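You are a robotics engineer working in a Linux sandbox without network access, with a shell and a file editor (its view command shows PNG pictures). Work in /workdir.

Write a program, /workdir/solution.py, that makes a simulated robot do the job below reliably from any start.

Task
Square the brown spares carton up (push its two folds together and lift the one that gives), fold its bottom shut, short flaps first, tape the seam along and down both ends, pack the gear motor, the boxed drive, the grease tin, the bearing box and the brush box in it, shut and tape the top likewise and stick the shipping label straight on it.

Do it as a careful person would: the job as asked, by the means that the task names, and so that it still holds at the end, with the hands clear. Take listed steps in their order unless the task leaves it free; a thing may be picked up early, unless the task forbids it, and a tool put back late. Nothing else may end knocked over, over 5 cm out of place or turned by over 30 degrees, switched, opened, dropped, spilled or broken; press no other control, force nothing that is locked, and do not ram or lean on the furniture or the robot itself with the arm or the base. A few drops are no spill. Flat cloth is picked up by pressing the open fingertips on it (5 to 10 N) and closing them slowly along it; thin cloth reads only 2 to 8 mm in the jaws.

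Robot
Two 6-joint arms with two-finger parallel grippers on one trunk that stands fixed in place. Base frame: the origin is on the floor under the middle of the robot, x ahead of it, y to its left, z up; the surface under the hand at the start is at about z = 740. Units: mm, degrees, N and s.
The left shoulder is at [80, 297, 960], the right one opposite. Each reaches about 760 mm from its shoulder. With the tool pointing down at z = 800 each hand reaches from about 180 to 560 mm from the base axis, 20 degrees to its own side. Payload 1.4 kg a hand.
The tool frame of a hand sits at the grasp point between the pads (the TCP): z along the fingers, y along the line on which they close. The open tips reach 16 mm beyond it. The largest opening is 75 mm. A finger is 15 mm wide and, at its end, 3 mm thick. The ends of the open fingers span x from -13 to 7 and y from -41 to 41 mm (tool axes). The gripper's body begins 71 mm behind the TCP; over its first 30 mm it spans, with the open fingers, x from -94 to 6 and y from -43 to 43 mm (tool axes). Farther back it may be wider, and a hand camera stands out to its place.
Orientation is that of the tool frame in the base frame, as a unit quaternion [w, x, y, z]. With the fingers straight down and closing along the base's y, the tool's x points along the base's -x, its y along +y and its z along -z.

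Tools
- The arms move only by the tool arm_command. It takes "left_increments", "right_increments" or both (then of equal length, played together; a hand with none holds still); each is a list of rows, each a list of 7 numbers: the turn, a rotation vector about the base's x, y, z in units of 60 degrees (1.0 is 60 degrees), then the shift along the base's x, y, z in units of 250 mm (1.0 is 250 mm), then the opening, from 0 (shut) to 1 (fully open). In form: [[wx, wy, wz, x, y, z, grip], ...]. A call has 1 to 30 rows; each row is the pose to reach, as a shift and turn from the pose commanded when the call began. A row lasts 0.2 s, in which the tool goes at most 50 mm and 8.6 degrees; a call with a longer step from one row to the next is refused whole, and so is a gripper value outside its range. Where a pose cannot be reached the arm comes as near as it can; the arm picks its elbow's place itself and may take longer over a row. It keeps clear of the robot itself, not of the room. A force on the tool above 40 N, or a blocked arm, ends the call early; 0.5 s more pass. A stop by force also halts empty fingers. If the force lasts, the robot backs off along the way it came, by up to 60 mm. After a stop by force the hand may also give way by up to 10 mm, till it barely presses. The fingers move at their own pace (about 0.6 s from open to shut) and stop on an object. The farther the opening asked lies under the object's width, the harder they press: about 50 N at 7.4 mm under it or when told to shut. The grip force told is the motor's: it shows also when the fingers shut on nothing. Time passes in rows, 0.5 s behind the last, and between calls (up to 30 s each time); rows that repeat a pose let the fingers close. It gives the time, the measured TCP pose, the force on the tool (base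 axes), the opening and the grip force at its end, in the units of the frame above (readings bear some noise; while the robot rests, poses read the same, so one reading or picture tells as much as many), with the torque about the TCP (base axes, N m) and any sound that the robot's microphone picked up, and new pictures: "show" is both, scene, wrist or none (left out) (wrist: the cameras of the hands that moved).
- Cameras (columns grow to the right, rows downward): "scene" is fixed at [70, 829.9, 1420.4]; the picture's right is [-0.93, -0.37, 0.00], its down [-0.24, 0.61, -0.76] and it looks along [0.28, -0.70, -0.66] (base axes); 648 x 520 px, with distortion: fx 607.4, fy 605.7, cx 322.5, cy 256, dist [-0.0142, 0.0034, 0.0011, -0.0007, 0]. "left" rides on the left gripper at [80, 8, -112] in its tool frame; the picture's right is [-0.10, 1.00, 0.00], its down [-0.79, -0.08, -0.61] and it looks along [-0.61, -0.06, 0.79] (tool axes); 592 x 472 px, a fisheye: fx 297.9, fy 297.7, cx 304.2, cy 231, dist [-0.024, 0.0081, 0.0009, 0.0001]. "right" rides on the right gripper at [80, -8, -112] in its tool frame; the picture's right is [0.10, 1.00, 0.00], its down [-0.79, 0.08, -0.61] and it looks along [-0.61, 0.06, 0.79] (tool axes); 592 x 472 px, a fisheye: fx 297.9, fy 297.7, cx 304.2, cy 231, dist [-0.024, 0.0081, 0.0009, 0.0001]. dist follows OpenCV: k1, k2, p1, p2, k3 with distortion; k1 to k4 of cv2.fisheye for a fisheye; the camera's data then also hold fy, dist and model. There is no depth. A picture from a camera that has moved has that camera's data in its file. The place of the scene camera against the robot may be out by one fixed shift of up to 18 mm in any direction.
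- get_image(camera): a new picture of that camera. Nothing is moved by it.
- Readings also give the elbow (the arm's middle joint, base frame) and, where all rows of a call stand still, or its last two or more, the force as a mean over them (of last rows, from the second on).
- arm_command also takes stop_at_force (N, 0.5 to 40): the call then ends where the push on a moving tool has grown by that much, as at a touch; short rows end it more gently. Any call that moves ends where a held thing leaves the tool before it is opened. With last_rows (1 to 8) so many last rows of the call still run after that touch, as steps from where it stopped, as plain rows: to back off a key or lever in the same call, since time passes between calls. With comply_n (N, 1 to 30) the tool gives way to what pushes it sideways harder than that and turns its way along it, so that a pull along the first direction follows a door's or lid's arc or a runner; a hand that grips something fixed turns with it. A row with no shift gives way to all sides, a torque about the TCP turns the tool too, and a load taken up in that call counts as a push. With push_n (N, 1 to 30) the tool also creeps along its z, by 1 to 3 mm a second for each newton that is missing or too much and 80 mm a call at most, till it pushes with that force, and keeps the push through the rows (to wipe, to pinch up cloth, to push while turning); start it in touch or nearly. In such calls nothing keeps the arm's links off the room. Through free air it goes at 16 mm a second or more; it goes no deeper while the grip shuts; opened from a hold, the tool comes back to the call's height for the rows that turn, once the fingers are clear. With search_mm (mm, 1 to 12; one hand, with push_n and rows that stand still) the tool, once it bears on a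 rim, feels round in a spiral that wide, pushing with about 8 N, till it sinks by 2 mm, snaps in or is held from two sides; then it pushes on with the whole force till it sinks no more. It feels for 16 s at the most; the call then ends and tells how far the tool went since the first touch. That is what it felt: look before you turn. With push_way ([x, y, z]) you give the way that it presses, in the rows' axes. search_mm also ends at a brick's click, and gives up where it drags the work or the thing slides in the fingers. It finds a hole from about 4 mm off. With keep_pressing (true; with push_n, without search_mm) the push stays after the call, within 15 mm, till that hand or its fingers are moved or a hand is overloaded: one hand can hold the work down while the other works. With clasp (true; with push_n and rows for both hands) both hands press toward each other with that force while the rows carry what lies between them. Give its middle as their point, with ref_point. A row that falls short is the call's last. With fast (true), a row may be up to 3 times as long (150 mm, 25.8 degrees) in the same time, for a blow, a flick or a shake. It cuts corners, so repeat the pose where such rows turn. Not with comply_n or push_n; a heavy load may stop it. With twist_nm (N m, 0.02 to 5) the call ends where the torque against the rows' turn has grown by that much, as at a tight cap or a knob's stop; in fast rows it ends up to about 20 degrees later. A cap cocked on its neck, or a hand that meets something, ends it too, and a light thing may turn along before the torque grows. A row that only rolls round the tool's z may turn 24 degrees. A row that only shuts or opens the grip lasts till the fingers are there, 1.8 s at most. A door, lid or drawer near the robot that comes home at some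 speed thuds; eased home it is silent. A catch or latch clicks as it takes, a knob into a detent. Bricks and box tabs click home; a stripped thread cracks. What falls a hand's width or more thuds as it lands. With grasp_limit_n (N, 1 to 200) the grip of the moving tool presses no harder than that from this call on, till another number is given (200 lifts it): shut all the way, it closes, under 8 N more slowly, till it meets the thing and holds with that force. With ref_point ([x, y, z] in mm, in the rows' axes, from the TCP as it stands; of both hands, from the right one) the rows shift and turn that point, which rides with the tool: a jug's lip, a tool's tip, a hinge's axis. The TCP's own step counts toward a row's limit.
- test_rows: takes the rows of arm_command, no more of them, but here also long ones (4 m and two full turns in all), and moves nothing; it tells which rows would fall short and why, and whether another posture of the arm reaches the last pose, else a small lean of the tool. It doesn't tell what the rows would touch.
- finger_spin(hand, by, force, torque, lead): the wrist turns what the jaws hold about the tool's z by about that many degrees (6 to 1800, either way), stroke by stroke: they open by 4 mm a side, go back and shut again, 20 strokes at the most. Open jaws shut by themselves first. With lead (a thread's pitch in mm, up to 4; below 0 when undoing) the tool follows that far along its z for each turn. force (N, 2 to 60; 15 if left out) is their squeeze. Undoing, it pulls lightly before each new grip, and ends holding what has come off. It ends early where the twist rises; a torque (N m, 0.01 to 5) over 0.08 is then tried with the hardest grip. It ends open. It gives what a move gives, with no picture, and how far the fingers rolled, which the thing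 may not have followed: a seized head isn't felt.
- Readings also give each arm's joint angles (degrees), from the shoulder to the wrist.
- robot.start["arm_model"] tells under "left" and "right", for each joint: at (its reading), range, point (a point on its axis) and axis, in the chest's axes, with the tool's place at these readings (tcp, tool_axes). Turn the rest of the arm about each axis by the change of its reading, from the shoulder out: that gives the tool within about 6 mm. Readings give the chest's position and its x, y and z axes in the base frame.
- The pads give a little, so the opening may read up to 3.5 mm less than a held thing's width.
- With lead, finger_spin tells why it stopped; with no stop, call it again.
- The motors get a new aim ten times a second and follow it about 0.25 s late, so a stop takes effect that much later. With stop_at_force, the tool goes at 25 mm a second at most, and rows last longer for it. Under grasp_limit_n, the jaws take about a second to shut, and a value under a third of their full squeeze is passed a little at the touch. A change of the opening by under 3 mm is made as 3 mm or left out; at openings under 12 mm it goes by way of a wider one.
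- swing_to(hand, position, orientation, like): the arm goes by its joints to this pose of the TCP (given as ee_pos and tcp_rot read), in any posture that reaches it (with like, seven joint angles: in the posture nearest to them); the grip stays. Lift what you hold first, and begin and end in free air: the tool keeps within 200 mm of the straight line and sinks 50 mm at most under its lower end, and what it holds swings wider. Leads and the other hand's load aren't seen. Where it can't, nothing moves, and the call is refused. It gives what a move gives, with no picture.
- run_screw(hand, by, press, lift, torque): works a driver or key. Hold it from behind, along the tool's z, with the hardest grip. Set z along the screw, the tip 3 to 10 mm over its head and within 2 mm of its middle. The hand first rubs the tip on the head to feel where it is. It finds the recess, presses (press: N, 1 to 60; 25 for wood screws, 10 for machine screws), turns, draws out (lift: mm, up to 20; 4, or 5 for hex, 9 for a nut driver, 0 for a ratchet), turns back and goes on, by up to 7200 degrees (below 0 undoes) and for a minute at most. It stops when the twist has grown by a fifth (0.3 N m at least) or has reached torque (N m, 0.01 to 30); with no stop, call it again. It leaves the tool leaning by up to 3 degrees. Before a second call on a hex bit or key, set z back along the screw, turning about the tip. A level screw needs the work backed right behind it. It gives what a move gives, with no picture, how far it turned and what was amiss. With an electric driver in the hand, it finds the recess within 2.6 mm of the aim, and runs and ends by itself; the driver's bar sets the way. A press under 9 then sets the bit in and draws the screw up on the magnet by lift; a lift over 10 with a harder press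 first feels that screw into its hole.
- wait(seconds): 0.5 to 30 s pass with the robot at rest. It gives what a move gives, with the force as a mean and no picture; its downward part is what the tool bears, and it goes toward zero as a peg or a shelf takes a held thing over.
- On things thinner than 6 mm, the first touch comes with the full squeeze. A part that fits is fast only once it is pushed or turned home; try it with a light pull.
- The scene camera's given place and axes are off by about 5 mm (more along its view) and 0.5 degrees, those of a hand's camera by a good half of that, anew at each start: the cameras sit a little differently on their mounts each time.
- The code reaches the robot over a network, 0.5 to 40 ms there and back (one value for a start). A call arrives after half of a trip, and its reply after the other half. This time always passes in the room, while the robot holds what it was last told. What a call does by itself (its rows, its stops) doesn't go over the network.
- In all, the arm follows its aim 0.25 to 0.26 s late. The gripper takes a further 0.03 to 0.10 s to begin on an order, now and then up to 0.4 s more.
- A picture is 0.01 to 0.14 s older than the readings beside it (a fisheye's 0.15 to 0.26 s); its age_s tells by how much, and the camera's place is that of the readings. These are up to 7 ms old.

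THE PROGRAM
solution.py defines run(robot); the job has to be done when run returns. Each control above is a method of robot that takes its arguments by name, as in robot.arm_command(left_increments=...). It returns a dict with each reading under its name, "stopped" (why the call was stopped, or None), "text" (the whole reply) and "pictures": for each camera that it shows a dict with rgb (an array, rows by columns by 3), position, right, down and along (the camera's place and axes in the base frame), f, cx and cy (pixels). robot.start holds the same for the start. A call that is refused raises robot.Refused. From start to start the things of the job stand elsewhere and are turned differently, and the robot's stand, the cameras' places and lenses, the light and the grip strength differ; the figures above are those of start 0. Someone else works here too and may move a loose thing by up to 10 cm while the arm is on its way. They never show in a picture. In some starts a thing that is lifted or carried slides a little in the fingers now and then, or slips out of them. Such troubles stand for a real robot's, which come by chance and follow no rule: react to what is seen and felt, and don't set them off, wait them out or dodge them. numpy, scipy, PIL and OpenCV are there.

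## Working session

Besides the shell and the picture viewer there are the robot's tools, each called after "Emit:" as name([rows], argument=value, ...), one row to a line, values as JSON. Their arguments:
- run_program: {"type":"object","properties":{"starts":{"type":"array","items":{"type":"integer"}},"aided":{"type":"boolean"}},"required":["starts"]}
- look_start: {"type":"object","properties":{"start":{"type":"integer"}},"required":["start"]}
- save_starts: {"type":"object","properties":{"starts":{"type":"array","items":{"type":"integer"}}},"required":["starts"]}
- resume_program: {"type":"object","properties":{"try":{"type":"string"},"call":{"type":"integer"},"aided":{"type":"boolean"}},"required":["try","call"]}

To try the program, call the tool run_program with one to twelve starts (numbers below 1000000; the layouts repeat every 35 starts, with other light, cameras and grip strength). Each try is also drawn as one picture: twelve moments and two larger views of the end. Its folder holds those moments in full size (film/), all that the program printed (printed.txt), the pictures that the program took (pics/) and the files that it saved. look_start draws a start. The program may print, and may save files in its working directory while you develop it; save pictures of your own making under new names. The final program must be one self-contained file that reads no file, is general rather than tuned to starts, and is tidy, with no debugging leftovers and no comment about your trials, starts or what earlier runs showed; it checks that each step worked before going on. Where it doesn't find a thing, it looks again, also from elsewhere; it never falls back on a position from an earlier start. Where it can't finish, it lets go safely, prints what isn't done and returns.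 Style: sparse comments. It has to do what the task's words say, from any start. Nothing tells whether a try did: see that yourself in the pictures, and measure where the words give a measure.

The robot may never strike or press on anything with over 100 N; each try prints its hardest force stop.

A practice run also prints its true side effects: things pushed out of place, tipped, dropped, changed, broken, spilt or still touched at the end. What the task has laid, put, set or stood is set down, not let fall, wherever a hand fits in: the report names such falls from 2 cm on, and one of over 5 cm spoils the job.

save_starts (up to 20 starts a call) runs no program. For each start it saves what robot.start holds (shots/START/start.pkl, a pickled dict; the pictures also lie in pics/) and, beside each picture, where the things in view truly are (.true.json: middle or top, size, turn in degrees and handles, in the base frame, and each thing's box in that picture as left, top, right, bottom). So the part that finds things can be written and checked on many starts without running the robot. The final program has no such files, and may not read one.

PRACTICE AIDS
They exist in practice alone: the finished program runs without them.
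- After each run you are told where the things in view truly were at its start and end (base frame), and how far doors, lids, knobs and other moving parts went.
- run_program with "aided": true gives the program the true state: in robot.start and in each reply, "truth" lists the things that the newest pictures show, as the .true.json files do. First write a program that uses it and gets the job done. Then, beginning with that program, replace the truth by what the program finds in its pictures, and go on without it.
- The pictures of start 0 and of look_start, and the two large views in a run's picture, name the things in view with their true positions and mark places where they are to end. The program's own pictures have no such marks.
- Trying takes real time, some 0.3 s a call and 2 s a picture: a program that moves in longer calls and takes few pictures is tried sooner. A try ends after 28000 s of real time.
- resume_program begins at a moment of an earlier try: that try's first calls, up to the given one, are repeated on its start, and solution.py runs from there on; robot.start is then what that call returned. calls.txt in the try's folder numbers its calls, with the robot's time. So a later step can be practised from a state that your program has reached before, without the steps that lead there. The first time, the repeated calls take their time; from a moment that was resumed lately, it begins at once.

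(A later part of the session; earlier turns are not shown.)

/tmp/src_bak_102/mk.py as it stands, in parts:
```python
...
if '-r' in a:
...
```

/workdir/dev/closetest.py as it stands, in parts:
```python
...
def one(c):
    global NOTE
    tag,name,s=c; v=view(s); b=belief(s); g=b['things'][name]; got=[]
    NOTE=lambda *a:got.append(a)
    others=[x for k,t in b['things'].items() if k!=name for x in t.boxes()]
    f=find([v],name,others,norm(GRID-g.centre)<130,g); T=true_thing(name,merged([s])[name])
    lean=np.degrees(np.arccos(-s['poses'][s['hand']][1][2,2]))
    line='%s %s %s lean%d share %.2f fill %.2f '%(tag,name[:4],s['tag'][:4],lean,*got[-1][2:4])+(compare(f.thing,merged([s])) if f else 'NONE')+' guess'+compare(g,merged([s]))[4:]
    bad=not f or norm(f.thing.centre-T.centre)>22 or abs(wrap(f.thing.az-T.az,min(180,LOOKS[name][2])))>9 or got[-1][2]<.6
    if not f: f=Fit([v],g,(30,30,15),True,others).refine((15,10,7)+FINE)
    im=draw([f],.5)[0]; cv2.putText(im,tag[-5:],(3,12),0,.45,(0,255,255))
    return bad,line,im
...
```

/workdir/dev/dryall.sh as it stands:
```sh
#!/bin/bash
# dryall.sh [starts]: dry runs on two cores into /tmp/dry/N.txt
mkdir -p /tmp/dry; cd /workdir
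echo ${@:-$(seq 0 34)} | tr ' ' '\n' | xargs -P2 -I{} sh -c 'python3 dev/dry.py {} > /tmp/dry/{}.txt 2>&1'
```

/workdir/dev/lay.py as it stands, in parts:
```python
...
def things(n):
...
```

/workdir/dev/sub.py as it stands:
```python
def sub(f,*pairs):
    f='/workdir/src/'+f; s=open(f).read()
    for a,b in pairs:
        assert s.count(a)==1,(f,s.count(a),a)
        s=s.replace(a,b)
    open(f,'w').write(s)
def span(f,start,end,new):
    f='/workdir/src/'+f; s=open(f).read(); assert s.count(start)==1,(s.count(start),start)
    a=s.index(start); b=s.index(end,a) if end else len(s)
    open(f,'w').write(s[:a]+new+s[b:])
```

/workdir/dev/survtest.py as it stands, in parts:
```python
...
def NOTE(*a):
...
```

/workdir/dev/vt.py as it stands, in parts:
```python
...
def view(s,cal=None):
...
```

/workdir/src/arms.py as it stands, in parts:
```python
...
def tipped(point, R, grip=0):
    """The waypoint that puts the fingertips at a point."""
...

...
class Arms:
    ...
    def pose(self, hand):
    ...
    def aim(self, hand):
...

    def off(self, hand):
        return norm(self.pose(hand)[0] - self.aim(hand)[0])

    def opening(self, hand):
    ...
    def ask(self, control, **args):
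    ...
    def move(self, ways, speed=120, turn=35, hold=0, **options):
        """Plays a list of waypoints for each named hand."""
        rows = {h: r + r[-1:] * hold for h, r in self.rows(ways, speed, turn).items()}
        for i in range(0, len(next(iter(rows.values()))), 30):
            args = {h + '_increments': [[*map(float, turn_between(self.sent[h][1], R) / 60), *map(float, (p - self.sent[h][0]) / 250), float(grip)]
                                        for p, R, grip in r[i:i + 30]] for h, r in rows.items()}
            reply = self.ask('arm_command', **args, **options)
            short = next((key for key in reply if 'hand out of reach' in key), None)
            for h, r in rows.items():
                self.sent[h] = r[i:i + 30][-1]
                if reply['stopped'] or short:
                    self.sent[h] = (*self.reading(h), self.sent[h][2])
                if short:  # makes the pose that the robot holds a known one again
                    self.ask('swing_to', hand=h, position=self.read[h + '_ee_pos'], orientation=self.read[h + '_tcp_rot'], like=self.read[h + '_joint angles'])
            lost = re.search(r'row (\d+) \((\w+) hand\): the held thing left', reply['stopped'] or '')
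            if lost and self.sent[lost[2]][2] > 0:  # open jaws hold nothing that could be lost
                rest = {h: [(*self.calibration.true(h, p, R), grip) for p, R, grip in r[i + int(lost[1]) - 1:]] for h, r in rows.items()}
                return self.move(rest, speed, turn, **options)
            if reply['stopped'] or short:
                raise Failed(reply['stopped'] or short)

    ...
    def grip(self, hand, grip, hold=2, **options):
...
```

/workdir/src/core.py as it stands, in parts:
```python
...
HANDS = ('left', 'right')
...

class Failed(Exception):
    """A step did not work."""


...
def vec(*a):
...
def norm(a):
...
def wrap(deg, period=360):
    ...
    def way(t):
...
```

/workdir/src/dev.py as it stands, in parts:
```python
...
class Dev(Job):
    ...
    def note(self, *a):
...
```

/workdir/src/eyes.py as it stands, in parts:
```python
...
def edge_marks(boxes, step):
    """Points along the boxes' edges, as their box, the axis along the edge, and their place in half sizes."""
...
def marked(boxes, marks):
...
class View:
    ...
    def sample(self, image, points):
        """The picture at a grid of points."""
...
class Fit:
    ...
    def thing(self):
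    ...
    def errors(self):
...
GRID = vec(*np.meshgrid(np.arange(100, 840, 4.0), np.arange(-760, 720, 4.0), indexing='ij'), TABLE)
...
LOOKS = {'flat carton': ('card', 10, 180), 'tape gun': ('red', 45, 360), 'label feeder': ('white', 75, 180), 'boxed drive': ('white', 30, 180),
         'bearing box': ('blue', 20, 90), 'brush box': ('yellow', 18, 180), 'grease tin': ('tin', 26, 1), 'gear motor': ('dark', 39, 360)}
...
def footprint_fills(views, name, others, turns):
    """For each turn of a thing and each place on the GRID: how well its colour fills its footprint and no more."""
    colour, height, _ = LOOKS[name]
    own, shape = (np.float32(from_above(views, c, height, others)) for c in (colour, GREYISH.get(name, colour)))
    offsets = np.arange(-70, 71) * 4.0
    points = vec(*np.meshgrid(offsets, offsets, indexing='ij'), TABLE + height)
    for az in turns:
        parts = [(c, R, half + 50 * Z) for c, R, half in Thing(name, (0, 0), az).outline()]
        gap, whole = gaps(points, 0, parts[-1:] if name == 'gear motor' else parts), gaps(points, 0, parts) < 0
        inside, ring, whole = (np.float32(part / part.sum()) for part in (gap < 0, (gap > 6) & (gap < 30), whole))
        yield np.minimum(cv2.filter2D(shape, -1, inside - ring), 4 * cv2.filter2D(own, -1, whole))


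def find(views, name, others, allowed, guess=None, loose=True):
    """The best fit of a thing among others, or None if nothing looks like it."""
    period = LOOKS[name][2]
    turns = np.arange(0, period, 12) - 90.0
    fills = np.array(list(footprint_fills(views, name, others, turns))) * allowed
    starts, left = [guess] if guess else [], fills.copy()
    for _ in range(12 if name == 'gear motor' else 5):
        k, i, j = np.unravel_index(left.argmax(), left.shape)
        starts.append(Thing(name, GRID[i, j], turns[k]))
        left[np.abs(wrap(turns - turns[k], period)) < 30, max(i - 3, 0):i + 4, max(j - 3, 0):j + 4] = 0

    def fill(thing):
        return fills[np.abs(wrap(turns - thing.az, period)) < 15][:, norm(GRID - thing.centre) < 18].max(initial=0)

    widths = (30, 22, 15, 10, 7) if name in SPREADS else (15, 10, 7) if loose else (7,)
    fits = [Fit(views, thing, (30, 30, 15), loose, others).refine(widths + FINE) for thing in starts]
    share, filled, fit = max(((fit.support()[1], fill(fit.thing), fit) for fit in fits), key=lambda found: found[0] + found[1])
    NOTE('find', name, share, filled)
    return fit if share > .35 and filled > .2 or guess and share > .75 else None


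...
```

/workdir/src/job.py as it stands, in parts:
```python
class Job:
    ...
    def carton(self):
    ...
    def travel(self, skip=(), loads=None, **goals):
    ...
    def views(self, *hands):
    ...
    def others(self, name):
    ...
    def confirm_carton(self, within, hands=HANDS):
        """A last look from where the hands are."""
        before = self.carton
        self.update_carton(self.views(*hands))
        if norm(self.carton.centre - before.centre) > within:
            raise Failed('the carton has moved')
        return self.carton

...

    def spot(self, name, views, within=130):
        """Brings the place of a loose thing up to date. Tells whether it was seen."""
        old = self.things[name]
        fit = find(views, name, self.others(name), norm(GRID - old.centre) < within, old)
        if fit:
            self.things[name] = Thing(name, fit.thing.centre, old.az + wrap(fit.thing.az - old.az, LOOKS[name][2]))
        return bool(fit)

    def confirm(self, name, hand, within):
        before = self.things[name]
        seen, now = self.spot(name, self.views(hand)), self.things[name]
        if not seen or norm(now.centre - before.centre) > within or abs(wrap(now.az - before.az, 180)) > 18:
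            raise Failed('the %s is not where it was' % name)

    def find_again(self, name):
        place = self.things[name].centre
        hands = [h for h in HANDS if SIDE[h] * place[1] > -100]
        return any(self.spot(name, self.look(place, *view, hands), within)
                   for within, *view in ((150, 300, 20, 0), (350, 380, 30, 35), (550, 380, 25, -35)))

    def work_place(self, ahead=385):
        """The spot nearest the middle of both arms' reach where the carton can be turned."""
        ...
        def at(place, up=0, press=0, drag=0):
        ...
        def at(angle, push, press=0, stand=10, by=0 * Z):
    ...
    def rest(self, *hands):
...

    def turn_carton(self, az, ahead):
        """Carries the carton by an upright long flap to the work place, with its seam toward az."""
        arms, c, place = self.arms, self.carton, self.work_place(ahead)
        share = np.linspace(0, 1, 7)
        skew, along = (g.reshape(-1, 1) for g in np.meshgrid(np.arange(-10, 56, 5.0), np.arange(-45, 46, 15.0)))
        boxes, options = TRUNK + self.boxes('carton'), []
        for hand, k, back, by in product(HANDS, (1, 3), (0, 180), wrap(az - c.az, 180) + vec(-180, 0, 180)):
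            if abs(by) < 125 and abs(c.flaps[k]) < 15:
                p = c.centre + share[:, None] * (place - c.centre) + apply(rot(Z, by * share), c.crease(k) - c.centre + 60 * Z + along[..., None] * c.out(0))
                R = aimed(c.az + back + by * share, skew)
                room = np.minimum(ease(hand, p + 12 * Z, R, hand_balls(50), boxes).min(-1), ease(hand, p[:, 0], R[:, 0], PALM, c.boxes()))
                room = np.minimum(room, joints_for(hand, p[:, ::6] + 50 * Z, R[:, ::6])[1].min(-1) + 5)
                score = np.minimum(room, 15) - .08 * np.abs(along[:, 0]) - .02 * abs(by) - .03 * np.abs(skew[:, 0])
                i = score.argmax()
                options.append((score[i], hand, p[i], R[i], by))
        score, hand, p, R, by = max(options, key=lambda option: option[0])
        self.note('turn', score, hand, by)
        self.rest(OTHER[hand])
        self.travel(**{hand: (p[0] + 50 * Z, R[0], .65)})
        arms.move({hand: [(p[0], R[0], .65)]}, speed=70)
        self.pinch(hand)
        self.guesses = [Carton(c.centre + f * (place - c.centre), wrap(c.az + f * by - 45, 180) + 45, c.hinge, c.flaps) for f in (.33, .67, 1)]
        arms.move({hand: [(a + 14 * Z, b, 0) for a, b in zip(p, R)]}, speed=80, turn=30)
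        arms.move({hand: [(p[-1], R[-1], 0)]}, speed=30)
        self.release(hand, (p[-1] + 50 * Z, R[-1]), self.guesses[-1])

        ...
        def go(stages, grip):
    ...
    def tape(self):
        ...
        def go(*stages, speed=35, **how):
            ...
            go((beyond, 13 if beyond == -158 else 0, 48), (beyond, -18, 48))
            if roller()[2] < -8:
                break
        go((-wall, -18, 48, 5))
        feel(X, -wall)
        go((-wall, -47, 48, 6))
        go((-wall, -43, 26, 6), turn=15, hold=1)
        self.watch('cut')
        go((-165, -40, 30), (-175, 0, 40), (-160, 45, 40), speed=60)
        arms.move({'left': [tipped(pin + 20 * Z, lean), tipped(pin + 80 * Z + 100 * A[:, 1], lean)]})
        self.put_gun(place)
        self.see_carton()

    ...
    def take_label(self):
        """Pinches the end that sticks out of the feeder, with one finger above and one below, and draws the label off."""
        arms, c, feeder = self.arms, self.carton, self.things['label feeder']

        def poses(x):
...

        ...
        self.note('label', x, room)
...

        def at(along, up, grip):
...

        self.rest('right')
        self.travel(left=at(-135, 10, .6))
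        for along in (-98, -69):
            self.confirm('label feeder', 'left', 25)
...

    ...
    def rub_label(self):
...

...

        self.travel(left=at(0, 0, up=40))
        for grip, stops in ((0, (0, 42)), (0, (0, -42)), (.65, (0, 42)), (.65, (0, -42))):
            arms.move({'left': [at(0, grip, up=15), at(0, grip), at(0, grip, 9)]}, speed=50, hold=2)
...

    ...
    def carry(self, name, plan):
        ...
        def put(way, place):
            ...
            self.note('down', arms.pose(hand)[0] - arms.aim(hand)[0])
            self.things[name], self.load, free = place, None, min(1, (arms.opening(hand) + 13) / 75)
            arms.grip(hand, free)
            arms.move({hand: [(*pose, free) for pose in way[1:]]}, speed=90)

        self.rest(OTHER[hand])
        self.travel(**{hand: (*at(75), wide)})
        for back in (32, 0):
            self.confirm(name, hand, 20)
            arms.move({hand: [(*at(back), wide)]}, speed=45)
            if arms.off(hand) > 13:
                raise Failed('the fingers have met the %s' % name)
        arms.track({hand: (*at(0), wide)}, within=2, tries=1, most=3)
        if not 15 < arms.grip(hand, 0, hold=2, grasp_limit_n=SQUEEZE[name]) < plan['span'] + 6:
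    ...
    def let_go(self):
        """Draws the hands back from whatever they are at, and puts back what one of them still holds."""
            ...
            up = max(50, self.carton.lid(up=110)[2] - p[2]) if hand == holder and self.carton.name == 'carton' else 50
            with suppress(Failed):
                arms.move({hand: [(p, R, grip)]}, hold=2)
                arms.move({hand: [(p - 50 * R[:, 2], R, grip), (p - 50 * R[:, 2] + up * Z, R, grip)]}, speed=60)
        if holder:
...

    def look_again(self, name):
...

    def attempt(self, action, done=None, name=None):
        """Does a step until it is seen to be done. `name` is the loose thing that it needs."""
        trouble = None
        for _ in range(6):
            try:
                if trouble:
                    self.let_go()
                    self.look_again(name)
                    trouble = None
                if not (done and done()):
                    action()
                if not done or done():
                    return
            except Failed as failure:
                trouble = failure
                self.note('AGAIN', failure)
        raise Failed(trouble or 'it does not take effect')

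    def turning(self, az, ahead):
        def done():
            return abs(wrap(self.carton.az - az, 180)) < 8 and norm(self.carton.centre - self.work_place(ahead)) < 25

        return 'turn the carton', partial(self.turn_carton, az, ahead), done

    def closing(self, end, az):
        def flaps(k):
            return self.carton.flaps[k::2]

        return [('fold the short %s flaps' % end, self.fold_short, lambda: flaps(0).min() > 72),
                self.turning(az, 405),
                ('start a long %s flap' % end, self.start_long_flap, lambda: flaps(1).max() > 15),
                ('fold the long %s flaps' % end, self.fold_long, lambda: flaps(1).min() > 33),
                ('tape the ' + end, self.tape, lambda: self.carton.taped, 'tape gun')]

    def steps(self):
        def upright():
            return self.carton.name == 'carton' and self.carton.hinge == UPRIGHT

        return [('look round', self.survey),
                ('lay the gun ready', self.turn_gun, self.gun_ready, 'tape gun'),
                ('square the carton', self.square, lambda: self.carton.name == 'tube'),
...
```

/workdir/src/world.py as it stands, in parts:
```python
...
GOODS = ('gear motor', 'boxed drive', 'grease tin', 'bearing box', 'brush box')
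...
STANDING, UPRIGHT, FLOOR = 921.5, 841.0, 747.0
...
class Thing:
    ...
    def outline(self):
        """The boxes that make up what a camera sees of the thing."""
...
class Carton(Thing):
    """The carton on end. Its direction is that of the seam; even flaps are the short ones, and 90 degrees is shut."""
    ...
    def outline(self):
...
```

View /tmp/m.png

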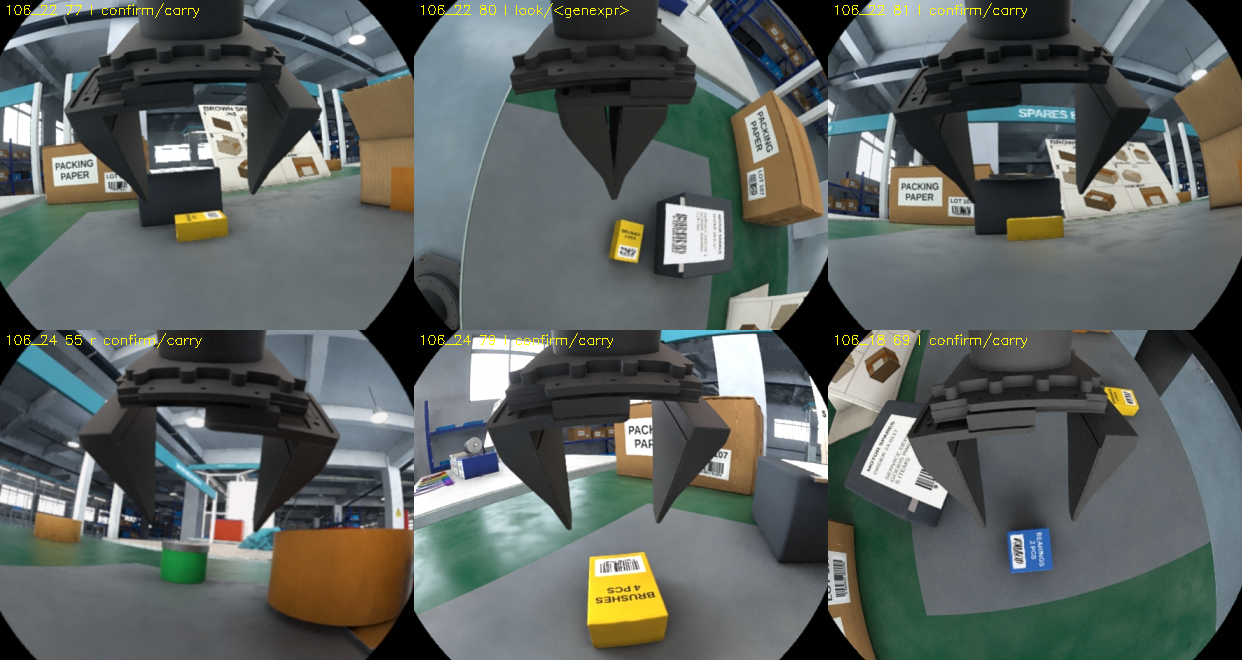

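```bash
cd /workdir; grep -n "class Failed" -A3 src/core.py; python3 - <<'E'
exec(open('/workdir/dev/sub.py').read())
J='job.py'
s=open('/workdir/src/core.py').read(); a=s.index('class Failed'); b=s.index('\n\n\n',a)
s=s[:b]+'''


class Moved(Failed):
    """A thing has been seen in another place than the one that was planned for."""'''+s[b:]
open('/workdir/src/core.py','w').write(s)
sub('eyes.py',
("""        yield np.minimum(cv2.filter2D(shape, -1, inside - ring), 4 * cv2.filter2D(own, -1, whole))
""","""        fits, painted = cv2.filter2D(shape, -1, inside - ring), 4 * cv2.filter2D(own, -1, whole)
        yield np.minimum(fits, np.maximum(painted, .19 * fits * (name == 'grease tin')))  # from above the tin shows no paint
"""),
("""    NOTE('find', name, share, filled)
    return fit if share > .35 and filled > .2 or guess and share > .75 else None
""","""    boxes = fit.thing.outline()
    inner = marked([(c, R, .6 * half) for c, R, half in boxes], edge_marks(boxes, 10))
    painted = max(view.sample(view.colours[LOOKS[name][0]], inner[None]).mean() for view in views)
    NOTE('find', name, share, filled, painted)
    return fit if share > .35 and (filled > .2 or guess and (painted > .3 or share > .7)) else None
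"""))
span(J,"    def spot(self","    def find_again",'''    def spot(self, name, views, within=130):
        """Brings the place of a loose thing up to date, as the hand that looks at it has to go by it. Tells whether it was seen."""
        old = self.things[name]
        fit = find(views, name, self.others(name), norm(GRID - old.centre) < within, old)
        if fit:
            centre = vec(*fit.thing.centre[:2], old.centre[2]) - fit.errors[:, 3:].mean(0)
            self.things[name] = Thing(name, centre, old.az + wrap(fit.thing.az - old.az, LOOKS[name][2]), centre[2])
        return bool(fit)

    def confirm(self, name, hand, within, needed=True):
        """A last look at a loose thing from where the hand is."""
        before = self.things[name]
        if not self.spot(name, self.views(hand)) and needed:
            raise Failed('the %s is not where it was' % name)
        now = self.things[name]
        if norm(now.centre - before.centre) > within or abs(wrap(now.az - before.az, 180)) > 18:
            raise Moved('the %s has moved' % name)

''')
sub(J,
("""        old = self.things[name]
        fit = find(views""","""        old = self.things[name]
        old = Thing(name, old.centre, old.az)
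        fit = find(views"""),
("vec(*fit.thing.centre[:2], old.centre[2]) - fit.errors","fit.thing.centre - fit.errors"),
("""            raise Failed('the carton has moved')""","""            raise Moved('the carton has moved')"""),
("""        for back in (32, 0):
            self.confirm(name, hand, 20)
            arms.move({hand: [(*at(back), wide)]}, speed=45)
            if arms.off(hand) > 13:
                raise Failed('the fingers have met the %s' % name)
""","""        free = arms.trail(hand)
        for back, within in ((32, 32), (0, 20)):
            self.confirm(name, hand, within, back > 0)
            arms.move({hand: [(*at(back), wide)]}, speed=45)
            self.note('trail', free, arms.trail(hand))
            if (arms.trail(hand) - free) @ at(0)[1][:, 2] > 11 or norm(arms.trail(hand) - free) > 25:
                raise Failed('the fingers have met something')
"""),
("""            self.things[name], self.load, free = place, None, min(1, (arms.opening(hand) + 13) / 75)
            arms.grip(hand, free)
            arms.move({hand: [(*pose, free) for pose in way[1:]]}, speed=90)
""","""            self.things[name], self.load, grip = place, None, min(1, (arms.opening(hand) + 13) / 75)
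            arms.grip(hand, grip)
            arms.move({hand: [(*pose, grip) for pose in way[1:]]}, speed=90)
"""),
("""        go((-165, -40, 30), (-175, 0, 40), (-160, 45, 40), speed=60)
        arms.move({'left': [tipped(pin + 20 * Z, lean), tipped(pin + 80 * Z + 100 * A[:, 1], lean)]})
""","""        go((-165, -40, 30), speed=60)
        arms.move({'left': [tipped(pin + 20 * Z, lean), tipped(pin + 60 * Z + 130 * A[:, 1], lean)]})
        go((-175, 0, 40), (-160, 45, 40), speed=60)
"""),
("""        self.travel(left=at(0, 0, up=40))
""","""        self.rest('right')
        self.travel(left=at(0, 0, up=40))
"""),
("""    def turn_carton(self, az, ahead):
        \"\"\"Carries the carton by an upright long flap to the work place, with its seam toward az.\"\"\"
        arms, c, place = self.arms, self.carton, self.work_place(ahead)
""","""    def turn_carton(self, place, az):
        \"\"\"Carries the carton by an upright long flap to a place, with its seam toward az.\"\"\"
        arms, c = self.arms, self.carton
"""),
("Carton(c.centre + f * (place - c.centre), wrap(c.az + f * by - 45, 180) + 45, c.hinge, c.flaps) for f in (.33, .67, 1)]",
 "Carton(c.centre + f * (place - c.centre), wrap(c.az + f * by - 30, 180) + 30, c.hinge, c.flaps) for f in (.33, .67, 1)]"),
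)
span(J,"    def attempt(self",None,'''    def attempt(self, action, done=None, name=None):
        """Does a step until it is seen to be done. `name` is the loose thing that it needs."""
        trouble = None
        for _ in range(8):
            try:
                if trouble and not isinstance(trouble, Moved):
                    self.let_go()
                    self.look_again(name)
                trouble = None
                if not (done and done()):
                    action()
                if not done or done():
                    return
            except Failed as failure:
                trouble = failure
                self.note('AGAIN', failure)
        raise Failed(trouble or 'it does not take effect')

    def placed(self, for_taping, action, *args):
        """Does an action with the carton in its place: across the robot, or with its seam pointing between the shoulders."""
        place = self.work_place(405 if for_taping else 385)
        az = .1 * place[1] - 24 if for_taping else 90
        for _ in range(2):
            c = self.carton
            if (abs(wrap(c.az - az, 180)) > 10 or norm(c.centre - place) > 45) and np.abs(c.flaps[1::2]).min() < 15:
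                self.turn_carton(place, az)
        action(*args)

    def closing(self, end):
        def flaps(k):
            return self.carton.flaps[k::2]

        return [('fold the short %s flaps' % end, partial(self.placed, False, self.fold_short), lambda: flaps(0).min() > 72),
                ('start a long %s flap' % end, partial(self.placed, True, self.start_long_flap), lambda: flaps(1).max() > 15),
                ('fold the long %s flaps' % end, partial(self.placed, True, self.fold_long), lambda: flaps(1).min() > 33),
                ('tape the ' + end, self.tape, lambda: self.carton.taped, 'tape gun')]

    def steps(self):
        def upright():
            return self.carton.name == 'carton' and self.carton.hinge == UPRIGHT

        return [('look round', self.survey),
                ('lay the gun ready', self.turn_gun, self.gun_ready, 'tape gun'),
                ('square the carton', self.square, lambda: self.carton.name == 'tube'),
                ('stand the carton up', self.stand_up, lambda: self.carton.name == 'carton'),
                *self.closing('bottom'),
                ('lay the carton down', self.lay_down, lambda: self.carton.name == 'lying carton'),
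                ('set the carton upright', self.set_upright, upright),
                ('spread the short flaps', partial(self.placed, False, self.splay), lambda: self.carton.flaps[::2].max() < -22),
                *[('pack the ' + name, partial(self.placed, False, self.pack, name), lambda name=name: name not in self.things, name) for name in GOODS],
                *self.closing('top'),
                ('stick the label on', self.stick_label, lambda: self.carton.labelled, 'label feeder'),
                ('rub the label down', self.rub_label),
                ('put the gun back', self.return_gun, self.gun_is_home, 'tape gun'),
                ('clear the hands', partial(self.rest, *HANDS))]
''')
sub('arms.py',("""    def off(self, hand):
        return norm(self.pose(hand)[0] - self.aim(hand)[0])
""","""    def trail(self, hand):
        return self.aim(hand)[0] - self.pose(hand)[0]
"""),
("""                    self.ask('swing_to', hand=h, position=self.read[h + '_ee_pos'], orientation=self.read[h + '_tcp_rot'], like=self.read[h + '_joint angles'])
""","""                    with suppress(Failed):
                        self.ask('swing_to', hand=h, position=self.read[h + '_ee_pos'], orientation=self.read[h + '_tcp_rot'], like=self.read[h + '_joint angles'])
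"""))
E
grep -n "arms.off\|\.off(" src/*.py; sed -i "s/share %.2f fill %.2f '%(tag,name\[:4\],s\['tag'\]\[:4\],lean,\*got\[-1\]\[2:4\])/share %.2f fill %.2f paint %.2f '%(tag,name[:4],s['tag'][:4],lean,*got[-1][2:5])/; s/>22 or/>32 or/" dev/closetest.py; python3 dev/closetest.py; python3 dev/survtest.py 2>&1 | tail -30 | cut -c1-170
```

```text
23:class Failed(Exception):
24-    """A step did not work."""
25-
26-
9 of 148
106_start14:50 grea conf lean18 share 0.95 fill 0.18 paint 0.00 grea(26,-49,0) guess(12,-51,0)
106_start16:54 grea conf lean12 share 0.42 fill 0.00 paint 0.00 NONE guess(-13,160,0)
106_start16:57 grea look lean22 share 0.33 fill 0.04 paint 0.04 NONE guess(-13,160,0)
106_start19:59 grea conf lean10 share 0.44 fill 0.14 paint 0.00 NONE guess(-4,-22,0)
106_start19:64 grea conf lean9 share 0.41 fill 0.14 paint 0.00 NONE guess(-5,-19,0)
106_start22:81 brus conf lean65 share 0.47 fill 0.00 paint 1.00 brus(15,-8,-8) guess(11,-3,-2)
106_start22:85 brus conf lean64 share 0.53 fill 0.00 paint 1.00 brus(13,-5,-3) guess(14,-3,-2)
106_start24:62 grea conf lean9 share 0.71 fill 0.08 paint 0.00 grea(-43,-89,0) guess(10,5,0)
106_start24:79 brus conf lean34 share 0.46 fill 0.72 paint 0.89 brus(-16,5,2) guess(44,66,2)
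0 6   grea 1.00 0.59  gear 0.94 0.71 [ 196. -640.] flat(-12,4,0) tape(-11,6,2) labe(-12,7,0) boxe(-10,11,-1) bear(-13,7,-3) brus(-13,6,0) grea(-8,4,0) gear(-12,10,1)
1 6   grea 1.00 0.55  gear 0.88 0.80 [ 236. -680.] flat(-8,5,1) tape(-4,10,3) labe(-13,9,1) boxe(-12,7,1) bear(-16,10,2) brus(-13,9,2) grea(1,9,0) gear(6,8,-2)
2 6   grea 0.98 0.47  gear 0.94 0.74 [ 348. -544.] flat(1,-4,0) tape(-7,-4,0) labe(6,-9,-2) boxe(7,-4,-1) bear(9,-6,-9) brus(7,0,-2) grea(-7,-4,0) gear(-9,2,-1)
3 4   grea 0.96 0.46  gear 0.94 0.77 [ 300. -588.] flat(-11,2,1) tape(-8,3,2) labe(-15,4,0) boxe(-14,5,0) bear(-14,4,0) brus(-14,3,1) grea(-3,6,0) gear(-10,3,-2)
4 4   grea 0.97 0.38  gear 0.95 0.73 [ 300. -692.] flat(-5,0,0) tape(-6,-1,1) labe(-4,1,-1) boxe(-2,3,1) bear(-5,1,-4) brus(-5,0,2) grea(-7,2,0) gear(-12,1,-2)
6 4   grea 0.99 0.54  gear 0.91 0.68 [ 192. -684.] flat(-3,4,1) tape(0,5,2) labe(-6,4,0) boxe(-5,5,0) bear(-8,6,1) brus(-8,6,0) grea(-3,8,0) gear(7,5,-1)
7 6   grea 0.99 0.55  gear 0.88 0.74 [ 188. -744.] flat(-13,2,-1) tape(-17,0,-1) labe(-9,0,-1) boxe(-8,3,0) bear(-11,3,1) brus(-9,6,0) grea(-21,-2,0) gear(-20,-3,-2)
8 4   grea 0.99 0.39  gear 0.91 0.59 [ 356. -704.] flat(-5,-9,-1) tape(-10,-8,0) labe(-2,-13,-2) boxe(2,-5,-2) bear(-2,-7,-2) brus(1,-10,-2) grea(-15,-10,0) gear(-10,-4,1
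9 4   grea 0.99 0.42  gear 0.93 0.74 [ 348. -588.] flat(-9,1,1) tape(-7,3,1) labe(-11,2,0) boxe(-9,2,1) bear(-11,2,3) brus(-10,3,0) grea(-8,7,0) gear(-2,8,2)
10 4   grea 0.99 0.65  gear 0.98 0.67 [ 296. -640.] flat(-9,2,0) tape(-7,3,1) labe(-12,4,1) boxe(-9,4,-1) bear(-11,2,1) brus(-11,4,2) grea(-6,1,0) gear(-9,9,0)
11 4   grea 0.99 0.59  gear 0.95 0.62 [ 256. -644.] flat(-11,4,2) tape(-4,3,1) labe(-19,9,1) boxe(-19,2,1) bear(-23,7,11) brus(-17,5,5) grea(1,2,0) gear(-6,1,2)
12 4   grea 0.99 0.55  gear 0.80 0.33 [ 292. -684.] flat(2,7,2) tape(9,10,3) labe(-8,10,2) boxe(-3,8,2) bear(-4,5,5) brus(-7,8,2) grea(13,7,0) gear(14,6,24)
13 6   grea 0.98 0.49  gear 0.92 0.67 [ 240. -740.] flat(-14,2,0) tape(-15,2,1) labe(-11,3,0) boxe(-11,4,0) bear(-12,5,2) brus(-12,3,1) grea(-16,2,0) gear(-10,3,4)
14 6   grea 1.00 0.52  gear 0.95 0.78 [ 296. -696.] flat(-10,-3,-1) tape(-10,-2,1) labe(-10,-3,-1) boxe(-8,-1,0) bear(-8,-1,0) brus(-7,-2,3) grea(-13,-2,0) gear(-16,-2,-5
15 6   grea 0.99 0.53  gear 0.93 0.68 [ 236. -692.] flat(-12,-2,-1) tape(-17,-3,0) labe(-4,-6,-2) boxe(-5,2,-1) bear(-3,0,-1) brus(-5,-2,1) grea(-23,-4,0) gear(-24,-1,0)
16 6   grea 1.00 0.60  gear 0.94 0.67 [ 252. -640.] flat(-6,-1,0) tape(-6,0,1) labe(-7,-1,0) boxe(-5,2,0) bear(-7,0,0) brus(-7,-1,7) grea(-7,1,0) gear(-1,3,-2)
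17 6   grea 0.99 0.58  gear 0.92 0.71 [ 180. -636.] flat(-12,7,1) tape(-6,8,3) labe(-18,7,1) boxe(-18,8,1) bear(-20,9,4) brus(-17,9,1) grea(-4,10,0) gear(-1,-2,2)
18 6   grea 0.99 0.40  gear 0.92 0.72 [ 296. -588.] flat(-7,6,1) tape(-5,7,2) labe(-11,6,0) boxe(-10,8,0) bear(-12,6,0) brus(-9,5,0) grea(-4,11,0) gear(0,3,2)
19 6   grea 0.98 0.54  gear 0.92 0.74 [ 236. -604.] flat(-5,-11,-2) tape(-13,-11,-1) labe(2,-16,-1) boxe(6,-5,-1) bear(7,-6,-1) brus(4,-9,-3) grea(-14,-13,0) gear(-14,-14
20 6   grea 0.97 0.52  gear 0.89 0.68 [ 224. -688.] flat(-15,5,1) tape(-8,4,2) labe(-22,9,1) boxe(-23,10,2) bear(-26,5,0) brus(-24,8,0) grea(-1,6,0) gear(1,3,-1)
21 6   grea 1.00 0.61  gear 0.94 0.68 [ 252. -640.] flat(-2,1,0) tape(-4,2,1) labe(0,-1,-1) boxe(3,3,-1) bear(2,4,0) brus(3,2,-1) grea(-4,1,0) gear(-1,8,0)
22 6   grea 0.99 0.49  gear 0.90 0.54 [ 348. -536.] flat(-10,-1,0) tape(-12,1,1) labe(-9,-2,-1) boxe(-6,3,-1) bear(-8,2,2) brus(-10,1,-6) grea(-15,3,0) gear(-7,2,1)
23 6   grea 0.99 0.45  gear 0.97 0.71 [ 336. -736.] flat(-16,6,0) tape(-13,7,2) labe(-19,8,0) boxe(-16,7,0) bear(-19,7,3) brus(-19,6,0) grea(-14,6,0) gear(-12,11,0)
24 6   grea 0.98 0.37  gear 0.86 0.78 [ 348. -740.] flat(-7,3,0) tape? labe(-10,2,0) boxe(-7,5,1) bear(-8,4,1) brus(-9,5,2) grea(-3,5,0) gear(-36,12,-1)
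25 6   grea 0.99 0.60  gear 0.94 0.78 [ 188. -732.] flat(-7,5,1) tape(-4,8,3) labe(-11,8,0) boxe(-9,8,0) bear(-9,5,2) brus(-9,6,0) grea(-3,9,0) gear(2,2,0)
```

```bash
cd /workdir; python3 - <<'E'
exec(open('/workdir/dev/sub.py').read())
sub('eyes.py',("guess and (painted > .3 or share > .7))","guess and (painted > .3 or share > .75 and filled > .1))"))
E
cd src; ./mk.py >/dev/null; cd ..; time dev/dryall.sh 0 2 6 8 9 14 17 18 22 23 24 25; cd /tmp/dry; grep -H "REACH\|FAILED\|AGAIN\|Error" 0.txt 2.txt 6.txt 8.txt 9.txt 14.txt 17.txt 18.txt 22.txt 23.txt 24.txt 25.txt | cut -c1-170; grep -c "  turn" 2.txt 22.txt 8.txt 14.txt
```

```text
0.txt:  !! REACH ('tape the bottom', 'right') 0 [222. 107. 932.] [ 81.  27. 150. -88. 112. -56.]
0.txt:  !! REACH ('tape the top', 'right') -1 [182. 111. 826.] [ 83.  42. 149. -89. 107. -37.]
2.txt:  !! REACH ('stand the carton up', 'left') 0 [301.  93. 922.] [ 32. -17. 175. -50.  60. -71.]
2.txt:  !! REACH ('tape the bottom', 'right') 0 [271. 142. 932.] [ 71.  34. 140. -88.  98. -56.]
2.txt:  !! REACH ('tape the top', 'right') -1 [235. 145. 834.] [ 74.  46. 140. -89.  96. -42.]
6.txt:  !! REACH ('tape the bottom', 'right') 0 [222. 106. 931.] [ 81.  27. 150. -88. 112. -56.]
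6.txt:  !! REACH ('tape the top', 'right') -1 [183. 110. 826.] [ 83.  41. 149. -89. 107. -37.]
8.txt:  !! REACH ('stand the carton up', 'left') 1 [ 537.   40. 1030.] [ 16.  54.  26.  75.  34. -60.]
8.txt:  !! REACH ('tape the bottom', 'right') 0 [275. 107. 924.] [ 71.  31. 147. -88. 102. -56.]
8.txt:  !! REACH ('pack the grease tin', 'right') 1 [ 659. -449.  870.] [-14.  69.  27.  49.  89.  -1.]
8.txt:  !! REACH ('tape the top', 'right') -2 [244. 108. 823.] [ 73.  44. 146. -90. 100. -42.]
9.txt:  !! REACH ('square the carton', 'right') 0 [491. -37. 809.] [31. 75. 24. 76. 92. 16.]
9.txt:  !! REACH ('stand the carton up', 'left') 1 [ 537.   53. 1030.] [ 15.  53.  26.  76.  33. -62.]
9.txt:  !! REACH ('tape the bottom', 'right') 0 [274. 116. 926.] [ 71.  31. 145. -88. 101. -56.]
9.txt:  !! REACH ('pack the grease tin', 'right') 0 [ 600. -347.  820.] [-5. 73. 24. 68. 88. -5.]
9.txt:  !! REACH ('pack the bearing box', 'left') 0 [483. 515. 821.] [-26.  74.  24.  86.  85. -37.]
9.txt:  !! REACH ('tape the top', 'right') -2 [242. 117. 826.] [ 74.  45. 144. -90.  99. -42.]
14.txt:  !! REACH ('tape the bottom', 'right') 0 [223. 106. 931.] [ 81.  27. 150. -88. 112. -56.]
14.txt:  !! REACH ('tape the top', 'right') -1 [183. 110. 826.] [ 83.  42. 149. -89. 107. -37.]
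17.txt:  !! REACH ('tape the bottom', 'right') 0 [222. 106. 931.] [ 81.  27. 150. -88. 112. -56.]
17.txt:  !! REACH ('tape the top', 'right') -1 [183. 110. 826.] [ 83.  41. 149. -89. 107. -37.]
18.txt:  !! REACH ('tape the bottom', 'right') 0 [218. 111. 933.] [ 82.  27. 149. -88. 112. -56.]
18.txt:  !! REACH ('pack the bearing box', 'left') 0 [540. 493. 813.] [-23.  74.  24.  74.  81. -27.]
18.txt:  !! REACH ('tape the top', 'right') -1 [178. 115. 828.] [ 84.  42. 149. -89. 107. -37.]
22.txt:  !! REACH ('square the carton', 'right') 0 [521. -62. 838.] [25. 71. 24. 75. 86. 13.]
22.txt:  !! REACH ('stand the carton up', 'left') 1 [ 535.  102. 1030.] [  9.  53.  26.  86.  31. -72.]
22.txt:  !! REACH ('tape the bottom', 'right') 0 [268. 150. 935.] [ 72.  35. 139. -88.  97. -56.]
22.txt:  !! REACH ('pack the boxed drive', 'left') 0 [436. 577. 827.] [-35.  73.  24.  87.  86. -32.]
22.txt:  !! REACH ('pack the grease tin', 'right') 0 [ 594. -320.  824.] [   9.   76.   24.   84.  111. -107.]
22.txt:  !! REACH ('tape the top', 'right') -1 [231. 153. 837.] [ 75.  47. 139. -89.  96. -42.]
23.txt:  !! REACH ('tape the bottom', 'right') 0 [260. 107. 926.] [ 74.  30. 148. -88. 105. -56.]
23.txt:  !! REACH ('pack the grease tin', 'right') 0 [ 579. -487.  821.] [-31.  77.  24.  80.  67. 112.]
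23.txt:  !! REACH ('tape the top', 'right') -1 [215. 111. 816.] [ 77.  44. 147. -89. 100. -38.]
24.txt:  !! REACH ('tape the bottom', 'right') 0 [273. 107. 924.] [ 71.  30. 147. -88. 103. -56.]
24.txt:  !! REACH ('pack the brush box', 'left') 1 [654. 379. 856.] [ -4.  70.  27.  55. 112.  35.]
24.txt:  !! REACH ('tape the top', 'right') -1 [226. 113. 815.] [ 75.  44. 146. -89.  98. -38.]
25.txt:  !! REACH ('tape the bottom', 'right') 0 [222. 106. 931.] [ 81.  27. 150. -88. 112. -56.]
25.txt:  !! REACH ('tape the top', 'right') -1 [183. 110. 826.] [ 83.  41. 149. -89. 107. -37.]
2.txt:3
22.txt:3
8.txt:3
14.txt:3
real	2m52.828s
user	5m31.669s
sys	0m5.353s
```

```bash
cd /workdir/src; ./mk.py -w -p 5; wc -l /workdir/solution.py; ls /workdir/runs | tail -5
```

```text
2057 /workdir/solution.py
106_start22
106_start23
106_start24
106_start25
107_start16
```

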